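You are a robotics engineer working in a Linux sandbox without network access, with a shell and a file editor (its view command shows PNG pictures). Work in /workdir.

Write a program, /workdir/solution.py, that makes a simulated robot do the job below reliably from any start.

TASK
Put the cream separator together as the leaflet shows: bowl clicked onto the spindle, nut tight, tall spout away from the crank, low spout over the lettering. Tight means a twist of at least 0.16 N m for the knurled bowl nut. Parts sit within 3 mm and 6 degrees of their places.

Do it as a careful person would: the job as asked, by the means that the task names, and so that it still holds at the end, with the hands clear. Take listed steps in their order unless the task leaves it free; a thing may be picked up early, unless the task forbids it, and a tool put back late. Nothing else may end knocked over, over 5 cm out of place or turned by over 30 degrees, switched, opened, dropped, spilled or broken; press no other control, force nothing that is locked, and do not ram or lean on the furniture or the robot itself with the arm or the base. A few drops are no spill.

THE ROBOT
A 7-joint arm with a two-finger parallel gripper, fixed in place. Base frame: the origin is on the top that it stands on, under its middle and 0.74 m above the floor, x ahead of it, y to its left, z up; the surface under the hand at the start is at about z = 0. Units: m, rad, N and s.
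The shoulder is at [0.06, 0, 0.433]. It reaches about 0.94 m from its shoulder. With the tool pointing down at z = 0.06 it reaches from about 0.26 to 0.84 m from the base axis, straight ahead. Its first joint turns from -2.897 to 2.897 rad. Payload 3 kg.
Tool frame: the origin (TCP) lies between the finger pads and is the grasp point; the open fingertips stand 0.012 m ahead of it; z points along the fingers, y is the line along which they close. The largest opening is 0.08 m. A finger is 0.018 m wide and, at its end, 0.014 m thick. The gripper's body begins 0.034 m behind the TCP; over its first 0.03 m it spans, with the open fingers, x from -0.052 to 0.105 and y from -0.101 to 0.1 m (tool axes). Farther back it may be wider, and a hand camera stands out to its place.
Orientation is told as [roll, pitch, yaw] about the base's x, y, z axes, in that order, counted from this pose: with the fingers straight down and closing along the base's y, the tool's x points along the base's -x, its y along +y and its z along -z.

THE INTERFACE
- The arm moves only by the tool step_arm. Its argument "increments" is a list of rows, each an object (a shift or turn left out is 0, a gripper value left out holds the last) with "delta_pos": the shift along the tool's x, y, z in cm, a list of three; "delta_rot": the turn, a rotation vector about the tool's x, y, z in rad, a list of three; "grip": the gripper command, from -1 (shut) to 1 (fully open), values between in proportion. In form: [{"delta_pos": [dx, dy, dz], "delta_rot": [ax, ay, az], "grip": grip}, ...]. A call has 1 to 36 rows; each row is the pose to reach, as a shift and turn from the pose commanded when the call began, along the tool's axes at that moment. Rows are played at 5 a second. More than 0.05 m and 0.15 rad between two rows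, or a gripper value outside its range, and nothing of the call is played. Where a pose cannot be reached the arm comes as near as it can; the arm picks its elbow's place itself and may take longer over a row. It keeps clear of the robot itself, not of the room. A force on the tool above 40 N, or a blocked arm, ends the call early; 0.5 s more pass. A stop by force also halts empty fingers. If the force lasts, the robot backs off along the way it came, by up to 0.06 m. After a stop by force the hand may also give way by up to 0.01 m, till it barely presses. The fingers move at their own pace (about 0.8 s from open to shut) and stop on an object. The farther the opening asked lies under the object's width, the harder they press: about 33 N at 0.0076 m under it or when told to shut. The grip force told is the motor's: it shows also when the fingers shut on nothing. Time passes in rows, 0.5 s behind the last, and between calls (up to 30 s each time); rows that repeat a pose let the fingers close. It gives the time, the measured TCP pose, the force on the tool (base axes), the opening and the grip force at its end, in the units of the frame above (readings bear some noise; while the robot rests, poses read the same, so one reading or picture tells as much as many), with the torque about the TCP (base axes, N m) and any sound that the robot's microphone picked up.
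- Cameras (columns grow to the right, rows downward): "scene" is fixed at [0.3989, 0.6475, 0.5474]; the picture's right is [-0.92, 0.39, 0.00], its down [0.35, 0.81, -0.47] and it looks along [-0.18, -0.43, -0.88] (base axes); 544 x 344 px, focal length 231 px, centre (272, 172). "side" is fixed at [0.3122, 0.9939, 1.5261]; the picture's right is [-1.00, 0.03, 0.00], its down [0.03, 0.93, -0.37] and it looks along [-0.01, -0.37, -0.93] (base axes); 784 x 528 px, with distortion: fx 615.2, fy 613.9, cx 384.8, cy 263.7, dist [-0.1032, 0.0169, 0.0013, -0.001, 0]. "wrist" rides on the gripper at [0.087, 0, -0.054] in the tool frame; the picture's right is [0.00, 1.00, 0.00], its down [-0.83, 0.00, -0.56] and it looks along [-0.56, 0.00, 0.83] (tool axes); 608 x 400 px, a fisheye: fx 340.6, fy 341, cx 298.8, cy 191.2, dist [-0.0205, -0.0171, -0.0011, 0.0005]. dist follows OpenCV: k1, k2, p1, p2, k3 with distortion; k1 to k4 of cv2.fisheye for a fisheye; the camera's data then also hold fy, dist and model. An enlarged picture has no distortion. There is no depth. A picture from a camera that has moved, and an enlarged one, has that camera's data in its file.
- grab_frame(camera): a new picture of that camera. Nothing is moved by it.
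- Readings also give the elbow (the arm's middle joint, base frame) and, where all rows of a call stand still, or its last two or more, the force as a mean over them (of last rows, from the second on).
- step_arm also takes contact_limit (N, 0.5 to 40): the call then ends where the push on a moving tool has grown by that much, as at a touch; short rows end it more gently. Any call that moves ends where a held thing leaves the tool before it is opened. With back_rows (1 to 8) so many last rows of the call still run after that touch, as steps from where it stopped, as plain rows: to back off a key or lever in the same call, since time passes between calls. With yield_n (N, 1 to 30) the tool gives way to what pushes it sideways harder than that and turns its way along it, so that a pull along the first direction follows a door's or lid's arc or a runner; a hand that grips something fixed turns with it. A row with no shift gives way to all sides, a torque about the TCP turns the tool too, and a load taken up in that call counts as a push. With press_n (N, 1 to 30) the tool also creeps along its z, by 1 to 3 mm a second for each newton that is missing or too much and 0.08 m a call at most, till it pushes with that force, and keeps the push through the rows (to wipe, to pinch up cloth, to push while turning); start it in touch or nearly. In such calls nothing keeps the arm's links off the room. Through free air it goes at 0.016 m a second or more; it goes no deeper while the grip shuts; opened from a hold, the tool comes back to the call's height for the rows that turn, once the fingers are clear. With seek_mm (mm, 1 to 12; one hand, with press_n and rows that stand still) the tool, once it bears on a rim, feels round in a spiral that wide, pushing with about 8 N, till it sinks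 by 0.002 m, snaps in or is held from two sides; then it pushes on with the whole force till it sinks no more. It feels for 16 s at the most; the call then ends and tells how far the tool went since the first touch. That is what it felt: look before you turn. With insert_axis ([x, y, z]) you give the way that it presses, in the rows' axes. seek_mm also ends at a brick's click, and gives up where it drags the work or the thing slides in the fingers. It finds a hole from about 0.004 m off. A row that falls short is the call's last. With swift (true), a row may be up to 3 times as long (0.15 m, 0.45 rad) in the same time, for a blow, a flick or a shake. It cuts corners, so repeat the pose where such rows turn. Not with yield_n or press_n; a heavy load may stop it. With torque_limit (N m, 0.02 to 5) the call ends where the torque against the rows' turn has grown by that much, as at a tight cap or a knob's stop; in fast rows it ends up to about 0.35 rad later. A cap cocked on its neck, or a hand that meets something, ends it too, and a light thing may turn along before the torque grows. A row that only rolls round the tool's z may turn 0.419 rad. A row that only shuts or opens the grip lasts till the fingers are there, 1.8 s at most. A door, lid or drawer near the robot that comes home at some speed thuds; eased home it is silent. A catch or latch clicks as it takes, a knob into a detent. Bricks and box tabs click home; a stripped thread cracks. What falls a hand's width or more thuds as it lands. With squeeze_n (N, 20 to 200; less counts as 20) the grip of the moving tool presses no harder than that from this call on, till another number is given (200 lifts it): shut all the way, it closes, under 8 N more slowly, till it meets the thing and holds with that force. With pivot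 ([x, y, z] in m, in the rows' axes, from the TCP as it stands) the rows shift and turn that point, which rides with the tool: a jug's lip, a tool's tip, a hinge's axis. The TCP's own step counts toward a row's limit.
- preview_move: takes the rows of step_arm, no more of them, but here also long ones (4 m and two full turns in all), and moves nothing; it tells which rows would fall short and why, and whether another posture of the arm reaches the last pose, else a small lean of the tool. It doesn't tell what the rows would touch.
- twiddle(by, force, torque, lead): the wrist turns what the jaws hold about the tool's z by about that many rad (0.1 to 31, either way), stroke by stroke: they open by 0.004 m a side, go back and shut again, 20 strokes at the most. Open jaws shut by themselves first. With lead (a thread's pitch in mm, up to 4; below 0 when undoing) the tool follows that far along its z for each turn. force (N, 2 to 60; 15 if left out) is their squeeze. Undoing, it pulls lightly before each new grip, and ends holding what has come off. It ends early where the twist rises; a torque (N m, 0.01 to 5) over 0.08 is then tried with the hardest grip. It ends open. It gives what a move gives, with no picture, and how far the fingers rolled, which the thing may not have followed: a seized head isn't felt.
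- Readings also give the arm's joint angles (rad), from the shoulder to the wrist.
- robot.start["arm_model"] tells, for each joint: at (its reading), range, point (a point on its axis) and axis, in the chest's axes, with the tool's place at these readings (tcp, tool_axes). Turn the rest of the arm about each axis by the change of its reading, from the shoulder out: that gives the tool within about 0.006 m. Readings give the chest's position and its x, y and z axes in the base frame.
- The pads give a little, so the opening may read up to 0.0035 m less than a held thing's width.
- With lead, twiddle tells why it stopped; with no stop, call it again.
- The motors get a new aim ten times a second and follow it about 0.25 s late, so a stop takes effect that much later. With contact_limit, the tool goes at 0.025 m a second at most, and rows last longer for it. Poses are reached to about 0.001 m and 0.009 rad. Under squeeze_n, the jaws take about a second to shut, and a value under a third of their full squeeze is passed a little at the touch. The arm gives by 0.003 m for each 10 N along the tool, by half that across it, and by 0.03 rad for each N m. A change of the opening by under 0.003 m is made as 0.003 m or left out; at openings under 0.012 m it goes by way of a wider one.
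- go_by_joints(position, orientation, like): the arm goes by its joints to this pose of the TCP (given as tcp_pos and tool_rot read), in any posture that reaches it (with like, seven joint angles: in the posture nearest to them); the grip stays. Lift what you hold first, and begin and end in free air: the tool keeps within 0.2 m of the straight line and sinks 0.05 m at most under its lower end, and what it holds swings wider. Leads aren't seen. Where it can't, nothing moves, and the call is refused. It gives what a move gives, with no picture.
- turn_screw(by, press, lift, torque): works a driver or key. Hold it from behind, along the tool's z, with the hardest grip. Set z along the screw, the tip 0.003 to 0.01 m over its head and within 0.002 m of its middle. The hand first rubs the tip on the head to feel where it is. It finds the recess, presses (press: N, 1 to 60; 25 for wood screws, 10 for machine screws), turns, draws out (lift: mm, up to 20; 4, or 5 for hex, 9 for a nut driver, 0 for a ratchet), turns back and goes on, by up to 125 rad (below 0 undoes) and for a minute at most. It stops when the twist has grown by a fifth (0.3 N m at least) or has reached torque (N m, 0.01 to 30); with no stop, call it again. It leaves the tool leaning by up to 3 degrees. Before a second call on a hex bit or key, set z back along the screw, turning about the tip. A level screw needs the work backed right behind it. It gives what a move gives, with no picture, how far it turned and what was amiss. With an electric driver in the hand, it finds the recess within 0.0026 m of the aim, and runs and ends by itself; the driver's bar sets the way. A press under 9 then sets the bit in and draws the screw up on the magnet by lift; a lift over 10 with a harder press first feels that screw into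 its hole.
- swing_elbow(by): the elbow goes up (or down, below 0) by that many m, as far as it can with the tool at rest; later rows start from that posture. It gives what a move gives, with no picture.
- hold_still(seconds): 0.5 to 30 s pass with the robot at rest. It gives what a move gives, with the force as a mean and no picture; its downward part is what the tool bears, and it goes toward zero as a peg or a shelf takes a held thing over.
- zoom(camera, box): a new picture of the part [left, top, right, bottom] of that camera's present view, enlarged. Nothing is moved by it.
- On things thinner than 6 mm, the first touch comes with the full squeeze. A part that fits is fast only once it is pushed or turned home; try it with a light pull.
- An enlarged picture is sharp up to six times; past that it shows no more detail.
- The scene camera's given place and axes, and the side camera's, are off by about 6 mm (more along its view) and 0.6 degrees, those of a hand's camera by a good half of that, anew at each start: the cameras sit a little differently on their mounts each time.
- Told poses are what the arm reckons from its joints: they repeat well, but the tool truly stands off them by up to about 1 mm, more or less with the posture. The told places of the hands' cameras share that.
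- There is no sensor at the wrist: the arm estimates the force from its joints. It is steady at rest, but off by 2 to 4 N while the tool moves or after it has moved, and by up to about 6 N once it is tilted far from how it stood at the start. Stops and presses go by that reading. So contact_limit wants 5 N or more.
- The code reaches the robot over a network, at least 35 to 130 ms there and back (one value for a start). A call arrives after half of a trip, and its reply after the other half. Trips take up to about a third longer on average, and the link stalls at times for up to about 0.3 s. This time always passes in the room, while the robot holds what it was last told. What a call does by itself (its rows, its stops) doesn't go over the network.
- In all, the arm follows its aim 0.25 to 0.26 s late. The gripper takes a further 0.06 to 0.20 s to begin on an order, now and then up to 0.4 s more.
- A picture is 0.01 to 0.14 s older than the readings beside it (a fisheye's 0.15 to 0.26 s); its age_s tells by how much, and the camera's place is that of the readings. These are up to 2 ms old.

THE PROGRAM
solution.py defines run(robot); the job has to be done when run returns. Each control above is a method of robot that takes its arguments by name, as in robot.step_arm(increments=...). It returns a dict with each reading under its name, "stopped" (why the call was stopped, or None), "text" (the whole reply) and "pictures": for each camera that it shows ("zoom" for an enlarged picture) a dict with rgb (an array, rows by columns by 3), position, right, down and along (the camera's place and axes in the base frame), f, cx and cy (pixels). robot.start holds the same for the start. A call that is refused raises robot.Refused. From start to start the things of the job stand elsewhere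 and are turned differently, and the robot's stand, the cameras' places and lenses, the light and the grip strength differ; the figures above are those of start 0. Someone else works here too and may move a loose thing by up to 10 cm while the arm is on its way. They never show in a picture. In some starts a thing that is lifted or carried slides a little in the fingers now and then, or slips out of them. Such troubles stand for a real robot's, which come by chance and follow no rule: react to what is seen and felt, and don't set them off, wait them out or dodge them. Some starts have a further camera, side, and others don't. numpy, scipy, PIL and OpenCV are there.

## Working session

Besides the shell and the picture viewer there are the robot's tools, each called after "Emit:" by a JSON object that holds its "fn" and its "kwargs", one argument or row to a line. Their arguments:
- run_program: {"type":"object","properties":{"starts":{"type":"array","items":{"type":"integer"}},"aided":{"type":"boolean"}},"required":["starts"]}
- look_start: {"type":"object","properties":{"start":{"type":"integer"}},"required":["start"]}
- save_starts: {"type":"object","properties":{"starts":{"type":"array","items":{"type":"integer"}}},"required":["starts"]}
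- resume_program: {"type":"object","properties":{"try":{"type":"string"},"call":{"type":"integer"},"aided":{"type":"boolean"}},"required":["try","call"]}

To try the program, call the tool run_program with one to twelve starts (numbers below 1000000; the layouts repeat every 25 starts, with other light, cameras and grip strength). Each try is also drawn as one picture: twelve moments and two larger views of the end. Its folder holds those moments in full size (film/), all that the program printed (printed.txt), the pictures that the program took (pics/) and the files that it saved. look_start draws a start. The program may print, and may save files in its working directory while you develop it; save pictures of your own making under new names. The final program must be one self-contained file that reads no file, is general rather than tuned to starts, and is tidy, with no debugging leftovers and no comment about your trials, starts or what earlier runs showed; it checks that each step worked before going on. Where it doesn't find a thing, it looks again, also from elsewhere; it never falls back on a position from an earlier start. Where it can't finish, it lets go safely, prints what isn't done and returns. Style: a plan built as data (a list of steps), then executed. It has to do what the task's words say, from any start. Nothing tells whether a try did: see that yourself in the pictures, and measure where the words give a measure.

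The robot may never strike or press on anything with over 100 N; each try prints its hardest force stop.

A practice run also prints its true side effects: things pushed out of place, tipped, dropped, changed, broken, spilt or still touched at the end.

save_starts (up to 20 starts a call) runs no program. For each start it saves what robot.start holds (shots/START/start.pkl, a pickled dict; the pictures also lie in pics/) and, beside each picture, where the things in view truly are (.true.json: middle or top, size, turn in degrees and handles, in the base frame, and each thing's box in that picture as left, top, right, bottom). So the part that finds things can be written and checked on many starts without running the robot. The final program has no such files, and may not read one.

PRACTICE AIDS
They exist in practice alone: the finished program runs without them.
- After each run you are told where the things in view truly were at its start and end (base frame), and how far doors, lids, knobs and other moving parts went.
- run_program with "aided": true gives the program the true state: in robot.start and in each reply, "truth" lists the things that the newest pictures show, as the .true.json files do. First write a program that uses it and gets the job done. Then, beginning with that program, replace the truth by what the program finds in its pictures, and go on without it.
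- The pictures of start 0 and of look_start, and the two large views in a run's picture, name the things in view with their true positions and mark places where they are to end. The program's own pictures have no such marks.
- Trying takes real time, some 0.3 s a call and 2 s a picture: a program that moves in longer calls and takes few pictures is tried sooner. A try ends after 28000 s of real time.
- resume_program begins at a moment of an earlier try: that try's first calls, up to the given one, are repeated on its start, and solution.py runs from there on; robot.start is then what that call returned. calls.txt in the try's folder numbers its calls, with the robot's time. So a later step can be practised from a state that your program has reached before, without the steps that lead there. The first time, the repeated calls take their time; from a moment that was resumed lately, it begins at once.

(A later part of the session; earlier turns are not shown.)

```bash
cd /workdir && wc -l src/*.py && ls runs | tail -20
```

```text
  113 src/a_geom.py
  280 src/b_shapes.py
  117 src/c_cam.py
  149 src/d_find.py
   62 src/e_kin.py
  102 src/f_arm.py
  172 src/g_scene.py
   68 src/h_plan.py
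  294 src/i_grasp.py
  458 src/j_job.py
 1815 total
021_start6
021_start7
021_start8
021_start9
022_start0
022_start1
022_start14
022_start16
022_start17
022_start3
022_start8
022_start9
023_start6
023_start7
024_start14
024_start17
024_start3
024_start6
024_start8
024_start9
```

```bash
cd /workdir && cat src/a_geom.py src/b_shapes.py
```

```text
import itertools
import math
import re
import time
from dataclasses import dataclass, replace
from functools import cached_property, lru_cache

import cv2
import numpy as np
from scipy.optimize import least_squares
from scipy.spatial.transform import Rotation

MM = 1e-3
UP = np.array([0.0, 0.0, 1.0])
TOOL_DOWN = np.diag([-1.0, 1.0, -1.0])


class Trouble(Exception):
    """A step did not work out; the text says what was seen or felt."""


# ---------------------------------------------------------------- geometry

def norm(v):
    return np.sqrt(np.einsum("...i,...i", v, v))


def unit(v):
    v = np.asarray(v, float)
    return v / (norm(v)[..., None] + 1e-12)


def turn(vector):
    return cv2.Rodrigues(np.asarray(vector, float))[0]


def turn_of(matrix):
    return Rotation.from_matrix(matrix).as_rotvec()


def heading(angle):
    return np.array([math.cos(angle), math.sin(angle), 0.0])


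def bearing(v):
    return math.atan2(v[1], v[0])


def wrap(angle):
    return (angle + math.pi) % math.tau - math.pi


def angle_between(a, b):
    return math.acos(np.clip(unit(a) @ unit(b), -1, 1))


def swing(a, b):
    """The shortest turn that takes direction a to direction b."""
    axis = np.cross(a, b)
    return turn(unit(axis if norm(axis) > 1e-9 else [1, 0, 0]) * angle_between(a, b))


def thinned(items, most):
    return items if len(items) <= most else items[np.linspace(0, len(items) - 1, most).astype(int)]


def circle(count):
    return np.arange(count) * math.tau / count


class Pose:
    """A rigid placement: called on points it maps them, and `@` chains two."""

    def __init__(self, p=(0, 0, 0), R=np.eye(3)):
        self.p, self.R = np.array(p, float), np.array(R, float)

    def __call__(self, points):
        return np.asarray(points, float) @ self.R.T + self.p

    def __matmul__(self, other):
        return Pose(self(other.p), self.R @ other.R)

    @property
    def inverse(self):
        return Pose(-self.R.T @ self.p, self.R.T)

    @property
    def axis(self):
        return self.R[:, 2]

    @property
    def yaw(self):
        return bearing(self.R[:, 0])

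    @property
    def tilt(self):
        return angle_between(self.axis, UP)

    def shifted(self, by):
        return Pose(self.p + by, self.R)

    def turned(self, vector, about):
        R = turn(vector)
        return Pose(about + R @ (self.p - about), R @ self.R)


def upright(p, yaw=0.0):
    return Pose(p, turn(UP * yaw))


def apart(a, b):
    """How far two poses differ, a turn counted as the way it takes a point 0.1 m off."""
    return norm(a.p - b.p) + 0.1 * norm(turn_of(a.R @ b.R.T))


# ---------------------------------------------------------------- solids

class Lathe:
    """A turned solid, from a closed (radius, height) profile in mm that runs
    outward along the underside and back along the top. A third entry marks a
    corner that is too faint to look for."""

    def __init__(self, profile, pose=Pose()):
        self.faint = [len(corner) > 2 or corner[0] == 0 for corner in profile]
        self.corners = np.array([corner[:2] for corner in profile]) * MM
        self.sides = [(a, b) for a, b in zip(self.corners, np.roll(self.corners, -1, 0)) if a[0] + b[0] > 0]
        self.pose = pose

    @staticmethod
    def ring(radius, height, count):
        angles = (np.arange(count) + 0.5) * math.tau / count
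        spokes = np.c_[np.cos(angles), np.sin(angles), np.zeros(count)]
        return radius * spokes + height * UP, np.cross(UP, spokes)

    def edges(self, eye):
        """Points and tangents on the creases, and on the outline as seen from eye."""
        eye = self.pose.inverse(eye)
        lines = [self.ring(r, z, int(330 * math.sqrt(r))) for (r, z), faint in zip(self.corners, self.faint) if not faint]
        for a, b in self.sides:
            dr, dz = b - a
            graze = (dz * a[0] + dr * (eye[2] - a[1])) / (dz * norm(eye[:2]) + 1e-9) if dz > 2 * MM else 1
            if abs(graze) < 0.97:
                count = max(2, int(norm(b - a) / (3 * MM)))
                along = a + np.outer((np.arange(count) + 0.5) / count, b - a)
                for side in (-1, 1):
                    plane = np.array([heading(bearing(eye) + side * math.acos(graze)), UP])
                    lines.append((along @ plane, np.tile(unit(b - a) @ plane, (count, 1))))
        if not lines:
            return np.zeros((0, 3)), np.zeros((0, 3))
        points, tangents = map(np.concatenate, zip(*lines))
        return self.pose(points), tangents @ self.pose.R.T

    def surface(self, spacing):
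        rings = [self.ring(r, z, 1 + int(math.tau * r / spacing))[0]
                 for a, b in self.sides for r, z in np.linspace(a, b, 1 + int(norm(b - a) / spacing), endpoint=False)]
        return self.pose(np.concatenate(rings))

    def hides(self, points, eye):
        back = self.pose.inverse
        p = back(points)
        d = unit(back(eye) - p)
        (r0, z0), (r1, z1) = (np.array(ends).T[:, :, None] for ends in zip(*self.sides))
        flat = abs(z1 - z0) < 1e-5
        t = (z0 - p[:, 2]) / (d[:, 2] + 1e-12)
        r = np.hypot(p[:, 0] + t * d[:, 0], p[:, 1] + t * d[:, 1])
        hit = flat & (t > MM / 2) & ((r - r0) * (r - r1) < 0)
        slope = (r1 - r0) / np.where(flat, 1, z1 - z0)
        wall = r0 + slope * (p[:, 2] - z0)
        a = (d[:, :2] ** 2).sum(1) - (slope * d[:, 2]) ** 2 + 1e-12
        b = (p[:, :2] * d[:, :2]).sum(1) - wall * slope * d[:, 2]
        root = b * b - a * ((p[:, :2] ** 2).sum(1) - wall ** 2)
        for side in (-1, 1):
            t = (side * np.sqrt(np.maximum(root, 0)) - b) / a
            z = p[:, 2] + t * d[:, 2]
            hit |= ~flat & (root > 1e-12) & (t > MM / 2) & ((z - z0) * (z - z1) < 0)
        return hit.any(0)

    def distance(self, points):
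        """How far the points are from the solid; below zero inside it."""
        p = self.pose.inverse(points)
        q = np.stack([norm(p[..., :2]), p[..., 2]], -1)
        gap, inside = np.inf, False
        for a, b in self.sides:
            along = np.clip((q - a) @ (b - a) / ((b - a) @ (b - a)), 0, 1)
            gap = np.minimum(gap, norm(q - a - along[..., None] * (b - a)))
            if a[1] != b[1]:
                wall = a[0] + (q[..., 1] - a[1]) * (b[0] - a[0]) / (b[1] - a[1])
                inside ^= ((a[1] > q[..., 1]) != (b[1] > q[..., 1])) & (q[..., 0] < wall)
        return np.where(inside, -gap, gap)


class Block:
    """A box, from its x, y and z ranges in mm."""

    def __init__(self, x, y, z, pose=Pose()):
        low, high = np.sort([x, y, z], axis=1).T * MM
        self.half = (high - low) / 2
        self.pose = pose @ Pose((low + high) / 2)

    def lattice(self, spacing):
        axes = [np.linspace(-h, h, 2 + int(2 * h / spacing)) for h in self.half]
        points = np.stack(np.meshgrid(*axes), -1).reshape(-1, 3)
        return points, abs(points) > self.half - 1e-9

    def edges(self, eye):
        points, outer = self.lattice(max(3 * MM, self.half.max() / 20))
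        on_edge = outer.sum(1) == 2
        return self.pose(points[on_edge]), ~outer[on_edge] @ self.pose.R.T

    def surface(self, spacing):
        points, outer = self.lattice(spacing)
        return self.pose(points[outer.any(1)])

    def hides(self, points, eye):
        back = self.pose.inverse
        p = back(points)
        d = unit(back(eye) - p) + 1e-12
        core = np.maximum(self.half - 0.1 * MM, 0)
        t = np.sort([(-core - p) / d, (core - p) / d], axis=0)
        return t[1].min(1) > np.maximum(t[0].max(1), 0)

    def distance(self, points):
        q = abs(self.pose.inverse(points)) - self.half
        return norm(np.maximum(q, 0)) + np.minimum(np.maximum(np.maximum(q[..., 0], q[..., 1]), q[..., 2]), 0)


class Drilled(Block):
    """A box with a hole down its middle."""

    def distance(self, points):
        return np.maximum(super().distance(points), 6 * MM - norm(self.pose.inverse(points)[..., :2]))


class Shape:
    """A rigid thing made of solids, with its origin under the middle of its foot. `colours`
    maps heights (mm) to the colour below them; `rests` are the tilts (degrees) it can lie at."""

    def __init__(self, *solids, colours=None, rests=(0,)):
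        self.solids, self.colours, self.rests = solids, colours or {}, np.radians(rests)
        self.round = len(solids) == 1 and isinstance(solids[0], Lathe)

    @cached_property
    def cloud(self):
        points = np.concatenate([solid.surface(5 * MM if self.radius < 0.12 else 9 * MM) for solid in self.solids])
        return points[self.distance(points) < MM / 2]

    @cached_property
    def sketch(self):
        """Fewer points than the cloud, but with all corners."""
        return np.concatenate([solid.surface(12 * MM) for solid in self.solids])

    @cached_property
    def bounds(self):
        return self.sketch.min(0), self.sketch.max(0)

    @cached_property
    def middle(self):
        return UP * sum(self.bounds) / 2

    @cached_property
    def radius(self):
        return norm(self.sketch - self.middle).max()

    def hides(self, points, eye):
        return np.any([solid.hides(points, eye) for solid in self.solids], axis=0)

    def distance(self, points):
        return np.min([solid.distance(points) for solid in self.solids], axis=0)

    def edges(self, eye, most):
        points, tangents = map(np.concatenate, zip(*(solid.edges(eye) for solid in self.solids)))
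        points, tangents = thinned(points, most), thinned(tangents, most)
        seen = ~self.hides(points, eye)
        return points[seen], tangents[seen]

    def patches(self, eye):
        """For each colour, points of the surface that face the eye."""
        points = thinned(self.cloud, 300)
        points = points[(self.distance(points + 2 * MM * unit(eye - points)) > MM) & ~self.hides(points, eye)]
        zone = np.searchsorted(list(self.colours), points[:, 2] / MM)
        return [(points[zone == k], colour) for k, colour in enumerate(self.colours.values())]


@dataclass(eq=False)
class Thing:
    """A shape at a place; score is the share of its edges that the pictures showed."""
    shape: Shape
    pose: Pose
    score: float = 0.0

    @cached_property
    def middle(self):
        return self.pose(self.shape.middle)

    @cached_property
    def cloud(self):
        return self.pose(self.shape.cloud)

    @property
    def sketch(self):
        return self.pose(self.shape.sketch)

    def distance(self, points):
        return self.shape.distance(self.pose.inverse(points))

    def hides(self, points, eye):
        back = self.pose.inverse
        return self.shape.hides(back(points), back(eye))

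    def at(self, pose):
        return Thing(self.shape, pose, self.score)

    def shifted(self, by):
        return self.at(self.pose.shifted(by))


def along_x(x, z, droop=0.0):
    """Lays a solid's axis along x, from the point (x, 0, z) in mm."""
    return Pose(np.array([x, 0, z]) * MM, turn([0, math.pi / 2 + droop, 0]))


def rod(radius, length, pose):
    return Lathe([(0, 0), (radius, 0, FAINT), (radius, length), (0, length)], pose)


def cone(radius, shoulder, height, colour):
    return Shape(Lathe([(radius - 2, 0, FAINT), (radius, 0), (radius, 1.8), (13, shoulder), (13, height),
                        (8.3, height), (8.3, shoulder - 1, FAINT)]), colours={26: colour}, rests=(0, 125, 180))


FAINT = "faint"

# Colours as (log red/green, log blue/green).
STEEL, BRASS, COPPER, RED = (0.0, -0.04), (0.22, -0.8), (0.55, -0.5), (0.8, 0.0)
CREAM, YELLOW, BROWN, WOOD = (0.05, -0.12), (0.14, -0.57), (0.16, -0.1), (0.3, -0.4)

BOWL = Shape(Lathe([(0, 24), (5.3, 24, FAINT), (5.3, 1, FAINT), (6.4, 0), (38, 0), (38, 14), (34.4, 14), (34.4, 6, FAINT),
                    (7.9, 6), (7.9, 109.6, FAINT), (5.8, 113.4), (5.8, 123, FAINT), (5, 126), (0, 126)]),
             colours={127: STEEL}, rests=(0, 106))
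DISTRIBUTOR = cone(27, 13.7, 24, COPPER)
DISC = cone(29, 16.3, 24, STEEL)
TOP_DISC = cone(29, 16.3, 25, BRASS)
HOOD = Shape(Lathe([(31, 0), (34, 0), (34, 78.5), (16, 97.6), (16, 107.8), (8.2, 107.8), (8.2, 95, FAINT), (31, 77, FAINT)]),
             colours={108: STEEL}, rests=(0, 90))
NUT = Shape(Lathe([(6, 0), (15.8, 0), (15.8, 15), (6, 15)]), colours={16: BRASS}, rests=(0, 90))
TALL_SPOUT = Shape(Lathe([(41, 0), (45, 0), (45, 5, FAINT), (49.9, 5), (49.9, 87), (45.9, 87), (45.9, 70, FAINT), (32.9, 70),
                          (32.9, 67), (41, 67, FAINT)]), rod(7, 59, along_x(49, 76, 0.14)), colours={88: STEEL})
LOW_SPOUT = Shape(Lathe([(20.9, 0, FAINT), (45, 0), (45, 5, FAINT), (49.9, 5), (49.9, 41), (45.9, 41), (45.9, 10, FAINT), (20.9, 10)]),
                  rod(7, 59, along_x(49, 19.4, 0.14)), colours={42: YELLOW})
CHAMBER = Shape(Lathe([(4, 0, FAINT), (45, 0), (45, 7, FAINT), (49.9, 7), (49.9, 10), (29, 10, FAINT), (29, 39.2), (25.5, 39.2),
                       (25.5, 10, FAINT), (4, 10)]), colours={40: STEEL})
FLOAT = Shape(Lathe([(0, 0), (16, 0, FAINT), (22, 3), (22, 8), (6, 11), (6, 25), (0, 25)]), colours={26: COPPER}, rests=(0, 133))
TANK = Shape(Lathe([(4.9, 0, FAINT), (24.5, 0, FAINT), (24.5, 9, FAINT), (33, 9, FAINT), (60, 27.8), (64.5, 64.2), (65, 68),
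                    (62, 68), (57.3, 30, FAINT), (33, 12, FAINT), (11, 12, FAINT), (11, 26), (4.9, 26)]), colours={69: CREAM})
STOPPER = Shape(Lathe([(0, 0), (3, 0), (4.5, 2.1, FAINT), (4.9, 60.3, FAINT), (7.7, 60.3), (10.9, 64.2, FAINT), (10.9, 76.3),
                       (7, 80), (0, 80)]), colours={60: BRASS, 81: BROWN}, rests=(86, 0))
HOUSING = Shape(Lathe([(0, 12), (47, 12, FAINT), (35, 26, FAINT), (35, 72, FAINT), (51, 86.5), (51, 125), (46, 125), (46, 92, FAINT),
                       (13, 92, FAINT), (13, 96.3), (5, 96.3, FAINT), (5, 118.5, FAINT), (3.3, 120), (0, 120)]),
                Block((-70, 70), (-65, 65), (0, 11)),
                Lathe([(0, 0), (27, 0, FAINT), (27, 34), (18, 42, FAINT), (0, 42)], along_x(30, 62)),
                Block((73, 80), (-7, 7), (20, 68)),
                rod(9, 48, along_x(80, 25)), colours={126: RED})
MAT = Shape(Block((-440, 440), (-200, 130), (-10, 0)))
LEANING = Pose(UP * 0.009, turn([math.radians(59.4), 0, 0]))
LEAFLET = Shape(Block((-210, 210), (0, 297), (-5, 0), LEANING),
                *(Block((x, x), (7, 266), (0.5, 0.5), LEANING) for x in (-202.5, -122, -40.5, 40.5, 122, 202.5)),
                *(Block((-202, 202), (y, y), (0.5, 0.5), LEANING) for y in (6.7, 93, 180, 266)))
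HOLDER = Shape(Drilled((-20, 20), (-20, 20), (0, 20)), Lathe([(5.2, 1, FAINT), (6, 1, FAINT), (6, 20, FAINT), (5.2, 20)]),
               colours={21: WOOD})

# The robot: its stand and mast; the forearm, from the wrist along z; the room that the wrist may take up
# in any posture, in tool axes; and the faces of the open pads that the hand's camera sees.
PEDESTAL = Shape(Block((-200, 150), (-140, 220), (55, 105)), rod(100, 300, Pose([0.05, 0, 0.1])))
MAST = Shape(rod(32, 900, Pose([-0.16, 0.18, 0.1])))
FOREARM = Shape(rod(52, 194, Pose([0, -0.062, 0], turn([-math.pi / 2, 0, 0]))), Block((-52, 52), (55, 132), (0, 190)),
                rod(62, 280, Pose(UP * 0.12)))
WRIST = Shape(rod(192, 115, Pose(UP * -0.265)))
PADS = Shape(*(Block((8.75, 8.75), (s * 40, s * 49.7), (-5.4, 9.8)) for s in (-1, 1)),
             *(Block((-8.75, 8.75), (s * 40, s * 48.5), (-5.4, -5.4)) for s in (-1, 1)))


@lru_cache(maxsize=64)
def hand(gap):
    """The gripper in tool axes: two pads, two shanks, body, cameras and wrist."""
    g = gap / MM / 2
    return Shape(*(Block((-9, 9), (s * g, s * (g + 14.5)), (-6, 12)) for s in (-1, 1)),
                 *(Block((-10.5, 10.5), (s * (g + 8), s * (g + 21)), (-15, -6)) for s in (-1, 1)),
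                 *(Block((-10.5, 10.5), (s * (g + 11), s * (g + 26)), (-34, -15)) for s in (-1, 1)),
                 Block((-22, 22), (-101, 101), (-60, -34)), Block((-29, 29), (-101, 101), (-110, -60)),
                 Block((-52, -29), (-17, 17), (-82, -44)),
                 Block((-14, 14), (-14, 14), (-14, 14), Pose([0.094, 0, -0.065], turn([0, -0.6, 0]))),
                 Block((29, 85), (-6, 6), (-96, -68)), Block((-44, 44), (-88, 103), (-148, -110)),
                 Block((-45, 45), (-45, 45), (-295, -148)))
```

```bash
cd /workdir && cat src/c_cam.py src/d_find.py src/e_kin.py
```

```text
# ---------------------------------------------------------------- pictures

class Lens:
    """Pinhole or fisheye projection from camera axes to pixels."""

    def __init__(self, picture):
        self.focal = np.array([picture["f"], picture.get("fy", picture["f"])])
        self.centre = np.array([picture["cx"], picture["cy"]])
        self.size = np.array(picture["rgb"].shape[1::-1])
        self.fisheye = picture["dist"] if picture.get("model") == "fisheye" else None

    def pixels(self, q):
        if self.fisheye is None:
            return q[..., :2] / np.maximum(q[..., 2:], 1e-4) * self.focal + self.centre
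        t = np.minimum(np.arctan2(norm(q[..., :2]), q[..., 2]), 1.4)[..., None]
        bent = t * (1 + sum(k * t ** (2 * i + 2) for i, k in enumerate(self.fisheye)))
        return unit(q[..., :2]) * bent * self.focal + self.centre


def told_camera(picture):
    u, _, vt = np.linalg.svd(np.array([picture[k] for k in ("right", "down", "along")]).T)
    return Pose(picture["position"], u @ vt)


class View:
    """A picture of the hand's camera, with its edges sorted by direction."""
    DIRECTIONS = 12

    def __init__(self, picture, correction, gripper):
        self.lens, self.told, self.gripper = Lens(picture), told_camera(picture), gripper
        self.camera = self.told @ correction
        rgb = picture["rgb"].astype(np.float32)
        log = cv2.GaussianBlur(np.log(rgb + 20), (0, 0), 1.0)
        self.tint = log[..., [0, 2]] - log[..., [1]]
        root = np.sqrt(rgb + 15) / 5.5
        grey = root.mean(2, keepdims=True)
        smooth = cv2.GaussianBlur(grey, (0, 0), 1.0)[..., None] + cv2.GaussianBlur(root - grey, (0, 0), 1.5)
        self.gradient = [cv2.Sobel(smooth, -1, dx, 1 - dx) / 8 for dx in (1, 0)]

    @cached_property
    def edge_distance(self):
        """Per direction, each pixel's distance in quarter pixels to the nearest edge that runs that way."""
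        gx, gy = self.gradient
        xx, yy, xy = (gx * gx).mean(2), (gy * gy).mean(2), (gx * gy).mean(2)
        size = np.sqrt(xx + yy)
        xx, yy, xy = (cv2.GaussianBlur(a, (0, 0), 1.0) for a in (xx, yy, xy))
        normal = np.arctan2(2 * xy, xx - yy) / 2
        floor = max(0.005, 2.6 * np.percentile(size, 25))
        dx, dy = (np.int16(np.minimum(size / floor, 300) * 100 * f(normal)) for f in (np.cos, np.sin))
        edges = cv2.Canny(dx, dy, 100, 180, L2gradient=True) > 0
        maps = []
        for k in range(self.DIRECTIONS):
            off = abs(wrap(2 * (normal - k * math.pi / self.DIRECTIONS))) / 2
            distance = cv2.distanceTransform(np.uint8(~(edges & (off < 0.27))), cv2.DIST_L2, 3)
            maps.append(np.pad(np.uint8(np.minimum(distance, 63) * 4 + 0.5)[1:-1, 1:-1], 1, constant_values=255))
        return np.array(maps)

    def pixels(self, points):
        return self.lens.pixels(self.camera.inverse(points))

    def scale(self, point):
        """Metres to a pixel at that point."""
        return max(self.camera.inverse(point)[2], 0.02) / self.lens.focal[0]

    def within(self, uv, border=3):
        return ((uv > border) & (uv < self.lens.size - border)).all(-1)

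    def shows(self, points, others=()):
        seen = self.within(self.pixels(points)) & ~self.gripper.hides(points, self.camera.p)
        middle = points.mean(0) if len(points) else self.camera.p
        spread = norm(points - middle).max(initial=0)
        ray = unit(self.camera.p - middle)
        for other in others:
            if norm(np.cross(other.middle - middle, ray)) < other.shape.radius + spread:
                seen &= ~other.hides(points, self.camera.p)
        return seen

    def outline(self, thing, others=(), most=2000):
        """The thing's edge points that this picture should show, with their tangents."""
        points, tangents = thing.shape.edges(thing.pose.inverse(self.camera.p), most)
        points, tangents = thing.pose(points), tangents @ thing.pose.R.T
        seen = self.shows(points, others)
        return points[seen], tangents[seen]

    def normals(self, points, tangents):
        run = unit(self.pixels(points + 1e-4 * tangents) - self.pixels(points))
        return np.stack([-run[..., 1], run[..., 0]], -1)

    def lookup(self, image, points, *lead):
        uv = np.clip(self.pixels(points) + 0.5, 0, self.lens.size - 1).astype(int)
        return image[(*lead, uv[..., 1], uv[..., 0])]

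    def agreement(self, points, normals, tolerance):
        """From 0 to 1: how near each point is to an edge of the right direction."""
        direction = np.rint(np.arctan2(normals[..., 1], normals[..., 0]) * self.DIRECTIONS / math.pi).astype(int)
        miss = self.lookup(self.edge_distance, points, direction % self.DIRECTIONS) / 4
        width = max(1.3, tolerance / self.scale(points.reshape(-1, 3)[0]))
        return np.exp(-0.5 * (miss / width) ** 2)

    def colour_miss(self, points, colour):
        return norm(np.median(self.lookup(self.tint, points), -2) - colour)

    def nearest_edges(self, uv, normals, reach):
        """Along each normal: the offset of the best edge within reach (pixels), and its weight."""
        steps = np.arange(-reach, reach + 0.01, 0.5)
        grid = np.float32(uv[:, None] + steps[:, None] * normals[:, None])
        gx, gy = (cv2.remap(g, grid[..., 0], grid[..., 1], cv2.INTER_CUBIC) for g in self.gradient)
        nx, ny = normals.T[:, :, None, None]
        across, along = norm(gx * nx + gy * ny), norm(gy * nx - gx * ny)
        left, mid, right = across[:, :-2], across[:, 1:-1], across[:, 2:]
        clear = np.maximum(mid - 1.5 * along[:, 1:-1], 0) * (mid > left) * (mid >= right)
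        weight = clear / (clear + 0.03) * np.exp(-1.4 * (steps[1:-1] / reach) ** 2)
        offset = steps[1:-1] + 0.25 * (left - right) / np.minimum(left - 2 * mid + right, -1e-9)
        best = np.arange(len(uv)), weight.argmax(1)
        return np.clip(offset[best], -reach, reach), weight[best]


# ---------------------------------------------------------------- finding things

def spread(shift=0.0, lift=0.0, tilt=0.0, yaw=0.0):
    """How far a pose may be off: x, y, z in m, then turns about them in rad."""
    return np.diag([shift, shift, lift, tilt, tilt, yaw])


def nudged(thing, change):
    return Thing(thing.shape, thing.pose.turned(change[3:], thing.middle).shifted(change[:3]))


def rate(thing, views, others=(), tolerance=0.35 * MM):
    """The share of the thing's visible edges that the pictures show."""
    marks = [np.zeros(12)]
    for view in views:
        points, tangents = view.outline(thing, others)
        if len(points):
            marks.append(view.agreement(points, view.normals(points, tangents), tolerance))
    return np.concatenate(marks).mean()


def anneal(thing, views, doubt, others=(), rounds=5, count=400):
    """A random search for the pose whose edges best meet those of the pictures."""
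    random = np.random.default_rng(0)
    lever = np.r_[np.ones(3), np.full(3, thing.shape.radius * 0.6)]
    scatter = doubt
    for _ in range(rounds):
        changes = random.normal(size=(count, 6)) @ scatter
        changes[0] = 0
        turns = Rotation.from_rotvec(changes[:, 3:]).as_matrix()
        tolerance = max(0.4 * MM, 0.35 * (changes.std(0) * lever).max())
        marks = np.zeros(count)
        for view in views:
            points, tangents = view.outline(thing, others, 220)
            if len(points):
                moved = (points - thing.middle) @ turns.transpose(0, 2, 1) + thing.middle + changes[:, None, :3]
                marks += view.agreement(moved, view.normals(points, tangents), tolerance).sum(1)
        best = changes[np.argsort(-marks)[:count // 25]]
        thing = nudged(thing, best[:4].mean(0))
        values, vectors = np.linalg.eigh(0.75 * np.cov(best.T) + 0.15 * scatter.T @ scatter)
        scatter = (vectors * np.sqrt(np.maximum(values, 0))).T
    return thing


def edge_matches(thing, view, reach, others=()):
    """Edge points of the thing, with the pixel, normal and weight of the edge seen near each."""
    points, tangents = view.outline(thing, others)
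    if not len(points):
        return points, np.zeros((0, 2)), np.zeros((0, 2)), np.zeros(0)
    uv, normals = view.pixels(points), view.normals(points, tangents)
    offset, weight = view.nearest_edges(uv, normals, max(2.0, reach / view.scale(thing.middle)))
    return points, uv + normals * offset[:, None], normals, weight


def polish(thing, views, doubt, others=(), reaches=(1.5, 1.0, 0.7, 0.4)):
    """Fits the pose to the edges nearby by robust least squares."""
    for reach in np.array(reaches) * MM:
        rows, misses, weights = [np.zeros((1, 6))], [[0.0]], [[0.0]]
        for view in views:
            points, seen, normals, weight = edge_matches(thing, view, reach, others)
            scale, uv = view.scale(thing.middle), view.pixels(points)
            slope = np.stack([((view.pixels(points + 1e-5 * e) - uv) * normals).sum(1) for e in np.eye(3)], 1) * scale / 1e-5
            rows.append(np.c_[slope, np.cross(points - thing.middle, slope)] @ doubt.T)
            misses.append(((seen - uv) * normals).sum(1) * scale)
            weights.append(weight ** 2)
        J, miss, weight = map(np.concatenate, (rows, misses, weights))
        change = np.zeros(6)
        for softness in (1 / 2, 1 / 3, 1 / 4, 1 / 4):
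            w = weight / (1 + ((miss - J @ change) / (softness * reach)) ** 2) / (0.5 * MM) ** 2
            change = np.linalg.solve(J.T @ (J * w[:, None]) + np.eye(6), J.T @ (w * miss))
        thing = nudged(thing, change @ doubt)
    thing.score = rate(thing, views, others)
    return thing


def fit(thing, views, doubt, others=()):
    """The better of a fit from where the thing is thought to be and a fit after a search."""
    starts = thing, anneal(thing, views, doubt, others)
    return max((polish(start, views, doubt, others) for start in starts), key=lambda t: t.score)


def colour_miss(thing, views, others=()):
    """How far the thing's colours in the pictures are from those of its material."""
    misses = []
    for view in views:
        zones = [(thing.pose(points), colour) for points, colour in thing.shape.patches(thing.pose.inverse(view.camera.p))]
        zones = [(points[view.shows(points, others)], colour) for points, colour in zones]
        misses += [max(view.colour_miss(*zone) for zone in zones if len(zone[0]) > 3)] if any(
            len(points) > 3 for points, _ in zones) else []
    return np.median(misses) if misses else 0.0


def best_spin(thing, views, others=()):
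    """The thing turned about its own axis to where the pictures show its edges most strongly."""
    spun = (Thing(thing.shape, thing.pose @ upright([0, 0, 0], yaw)) for yaw in circle(90))
    best = max(spun, key=lambda t: sum((edge_matches(t, view, 2.5 * MM, others)[3] ** 2 - 0.15).sum() for view in views))
    return fit(best, views, spread(0.002, 0.002, 0.04, 0.05), others)


def like_spun(thing, model):
    """A round thing spun about its own axis to agree with the model."""
    spin = (thing.pose.inverse @ model.pose).yaw if thing.shape.round else 0
    return thing.at(thing.pose @ upright([0, 0, 0], spin))


def resting(shape, tilt, yaw):
    """The shape's pose when it rests on the origin, so tilted and turned."""
    R = turn(UP * yaw) @ turn([0, tilt, 0])
    return Pose(-R @ shape.middle * [1, 1, 0] - UP * (shape.cloud @ R[2]).min(), R)


def scan(shape, tilt, yaws, view, spots, tolerance):
    """Tries the shape, at one tilt and some yaws, on each spot that it might rest on."""
    found = []
    spots = spots[view.within(view.pixels(spots))]
    tiles = np.floor(spots[:, :2] / 0.16).astype(int) @ [1000, 1]
    rests = [resting(shape, tilt, yaw) for yaw in yaws]
    for tile in np.unique(tiles):
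        here = spots[tiles == tile]
        centre = here.mean(0)
        for rest in rests:
            pose = rest.shifted(centre)
            eye = pose.inverse(view.camera.p)
            points, tangents = shape.edges(eye, 240)
            points, normals = pose(points), view.normals(pose(points), tangents @ pose.R.T)
            shifts = here - centre
            for most, keep in ((16, len(here) // 12 + 6), (240, 30)):
                marks = view.agreement(thinned(points, most) + shifts[:, None], thinned(normals, most), tolerance).mean(1)
                order = np.argsort(-marks)[:keep]
                shifts, marks = shifts[order], marks[order]
            if marks[0] < 0.3:
                continue
            for patch, colour in shape.patches(eye):
                if len(patch) > 3:
                    marks -= np.maximum(view.colour_miss(pose(patch) + shifts[:, None], colour) - 0.15, 0)
            found += [Thing(shape, pose.shifted(shifts[i]), marks[i]) for i in np.argsort(-marks)[:8]]
    return found


def distinct(guesses, most):
    """The best guesses that differ from each other."""
    best = []
    for thing in sorted(guesses, key=lambda t: -t.score)[:80 * most]:
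        if len(best) < most and all(norm(thing.middle - b.middle) + thing.shape.radius * norm(thing.pose.axis - b.pose.axis)
                                    > 0.015 for b in best):
            best.append(thing)
    return best


# ---------------------------------------------------------------- the arm

class Kinematics:
    """The arm's joints as told at the start, for judging reach and posture."""

    def __init__(self, start):
        model = start["arm_model"]
        chest = Pose(start["chest position"], np.array(start["chest axes"]).T)
        self.zero = np.array(model["at"])
        self.low, self.high = np.array(model["range"]).T
        self.points = chest(model["point"])
        self.axes = unit(model["axis"]) @ chest.R.T
        self.tool = tool_pose(start)

    def forward(self, joints):
        """The tool's pose, and each joint's point and axis."""
        link, points, axes = Pose(), [], []
        for point, axis, angle in zip(self.points, self.axes, joints - self.zero):
            points.append(link(point))
            axes.append(link.R @ axis)
            link = link @ Pose().turned(axis * angle, point)
        return link @ self.tool, np.array(points), np.array(axes)

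    def forearm(self, joints):
        _, points, axes = self.forward(joints)
        return Thing(FOREARM, Pose(points[5], np.array([np.cross(axes[4], axes[5]), axes[5], -axes[4]]).T))

    def cramp(self, joints):
        """Above zero where the elbow is nearly folded or the wrist nearly straight: there the arm, left to itself, writhes."""
        return max(0, joints[3] - self.high[3] + 0.22) + max(0, 0.25 - joints[5]) + max(0, abs(joints[2]) - 0.9)

    def azimuth(self, point):
        return bearing(point - self.points[0])

    def solve(self, goal, joints=None, margin=0.05):
        """Joint angles that reach the goal with the elbow up, or None."""
        if joints is None:
            azimuth = self.azimuth(goal.p - 0.15 * goal.axis)
            level = swing(goal.axis, -UP) @ goal.R @ TOOL_DOWN
            middle = (self.low[6] + self.high[6]) / 2
            roll = middle + wrap(azimuth - bearing(level[:, 0]) - middle)
            joints = np.array([azimuth - 0.05, 0.3, 0.05, 2.0, 0.0, 0.9, roll])
        low, high = self.low + margin, self.high - margin
        low[3], high[3] = 0.65, self.high[3] - 0.008
        for _ in range(40):
            tool, points, axes = self.forward(joints)
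            error = np.r_[goal.p - tool.p, 0.3 * turn_of(goal.R @ tool.R.T)]
            if norm(error) < 4e-4:
                return joints
            freedom = np.array([1, 1, 0.25, 1, 1, 1, 1.0])
            for _ in range(2):
                J = np.c_[np.cross(axes, tool.p - points), 0.3 * axes].T * freedom
                step = freedom * (J.T @ np.linalg.solve(J @ J.T + 2e-5 * np.eye(6), error))
                freedom[(joints >= high) & (step > 0) | (joints <= low) & (step < 0)] = 0
            joints = np.clip(joints + step / max(1, abs(step).max() / 0.4), low, high)
        return None


def tool_pose(reading):
    return Pose(reading["tcp_pos"], Rotation.from_euler("xyz", reading["tool_rot"]).as_matrix() @ TOOL_DOWN)
```

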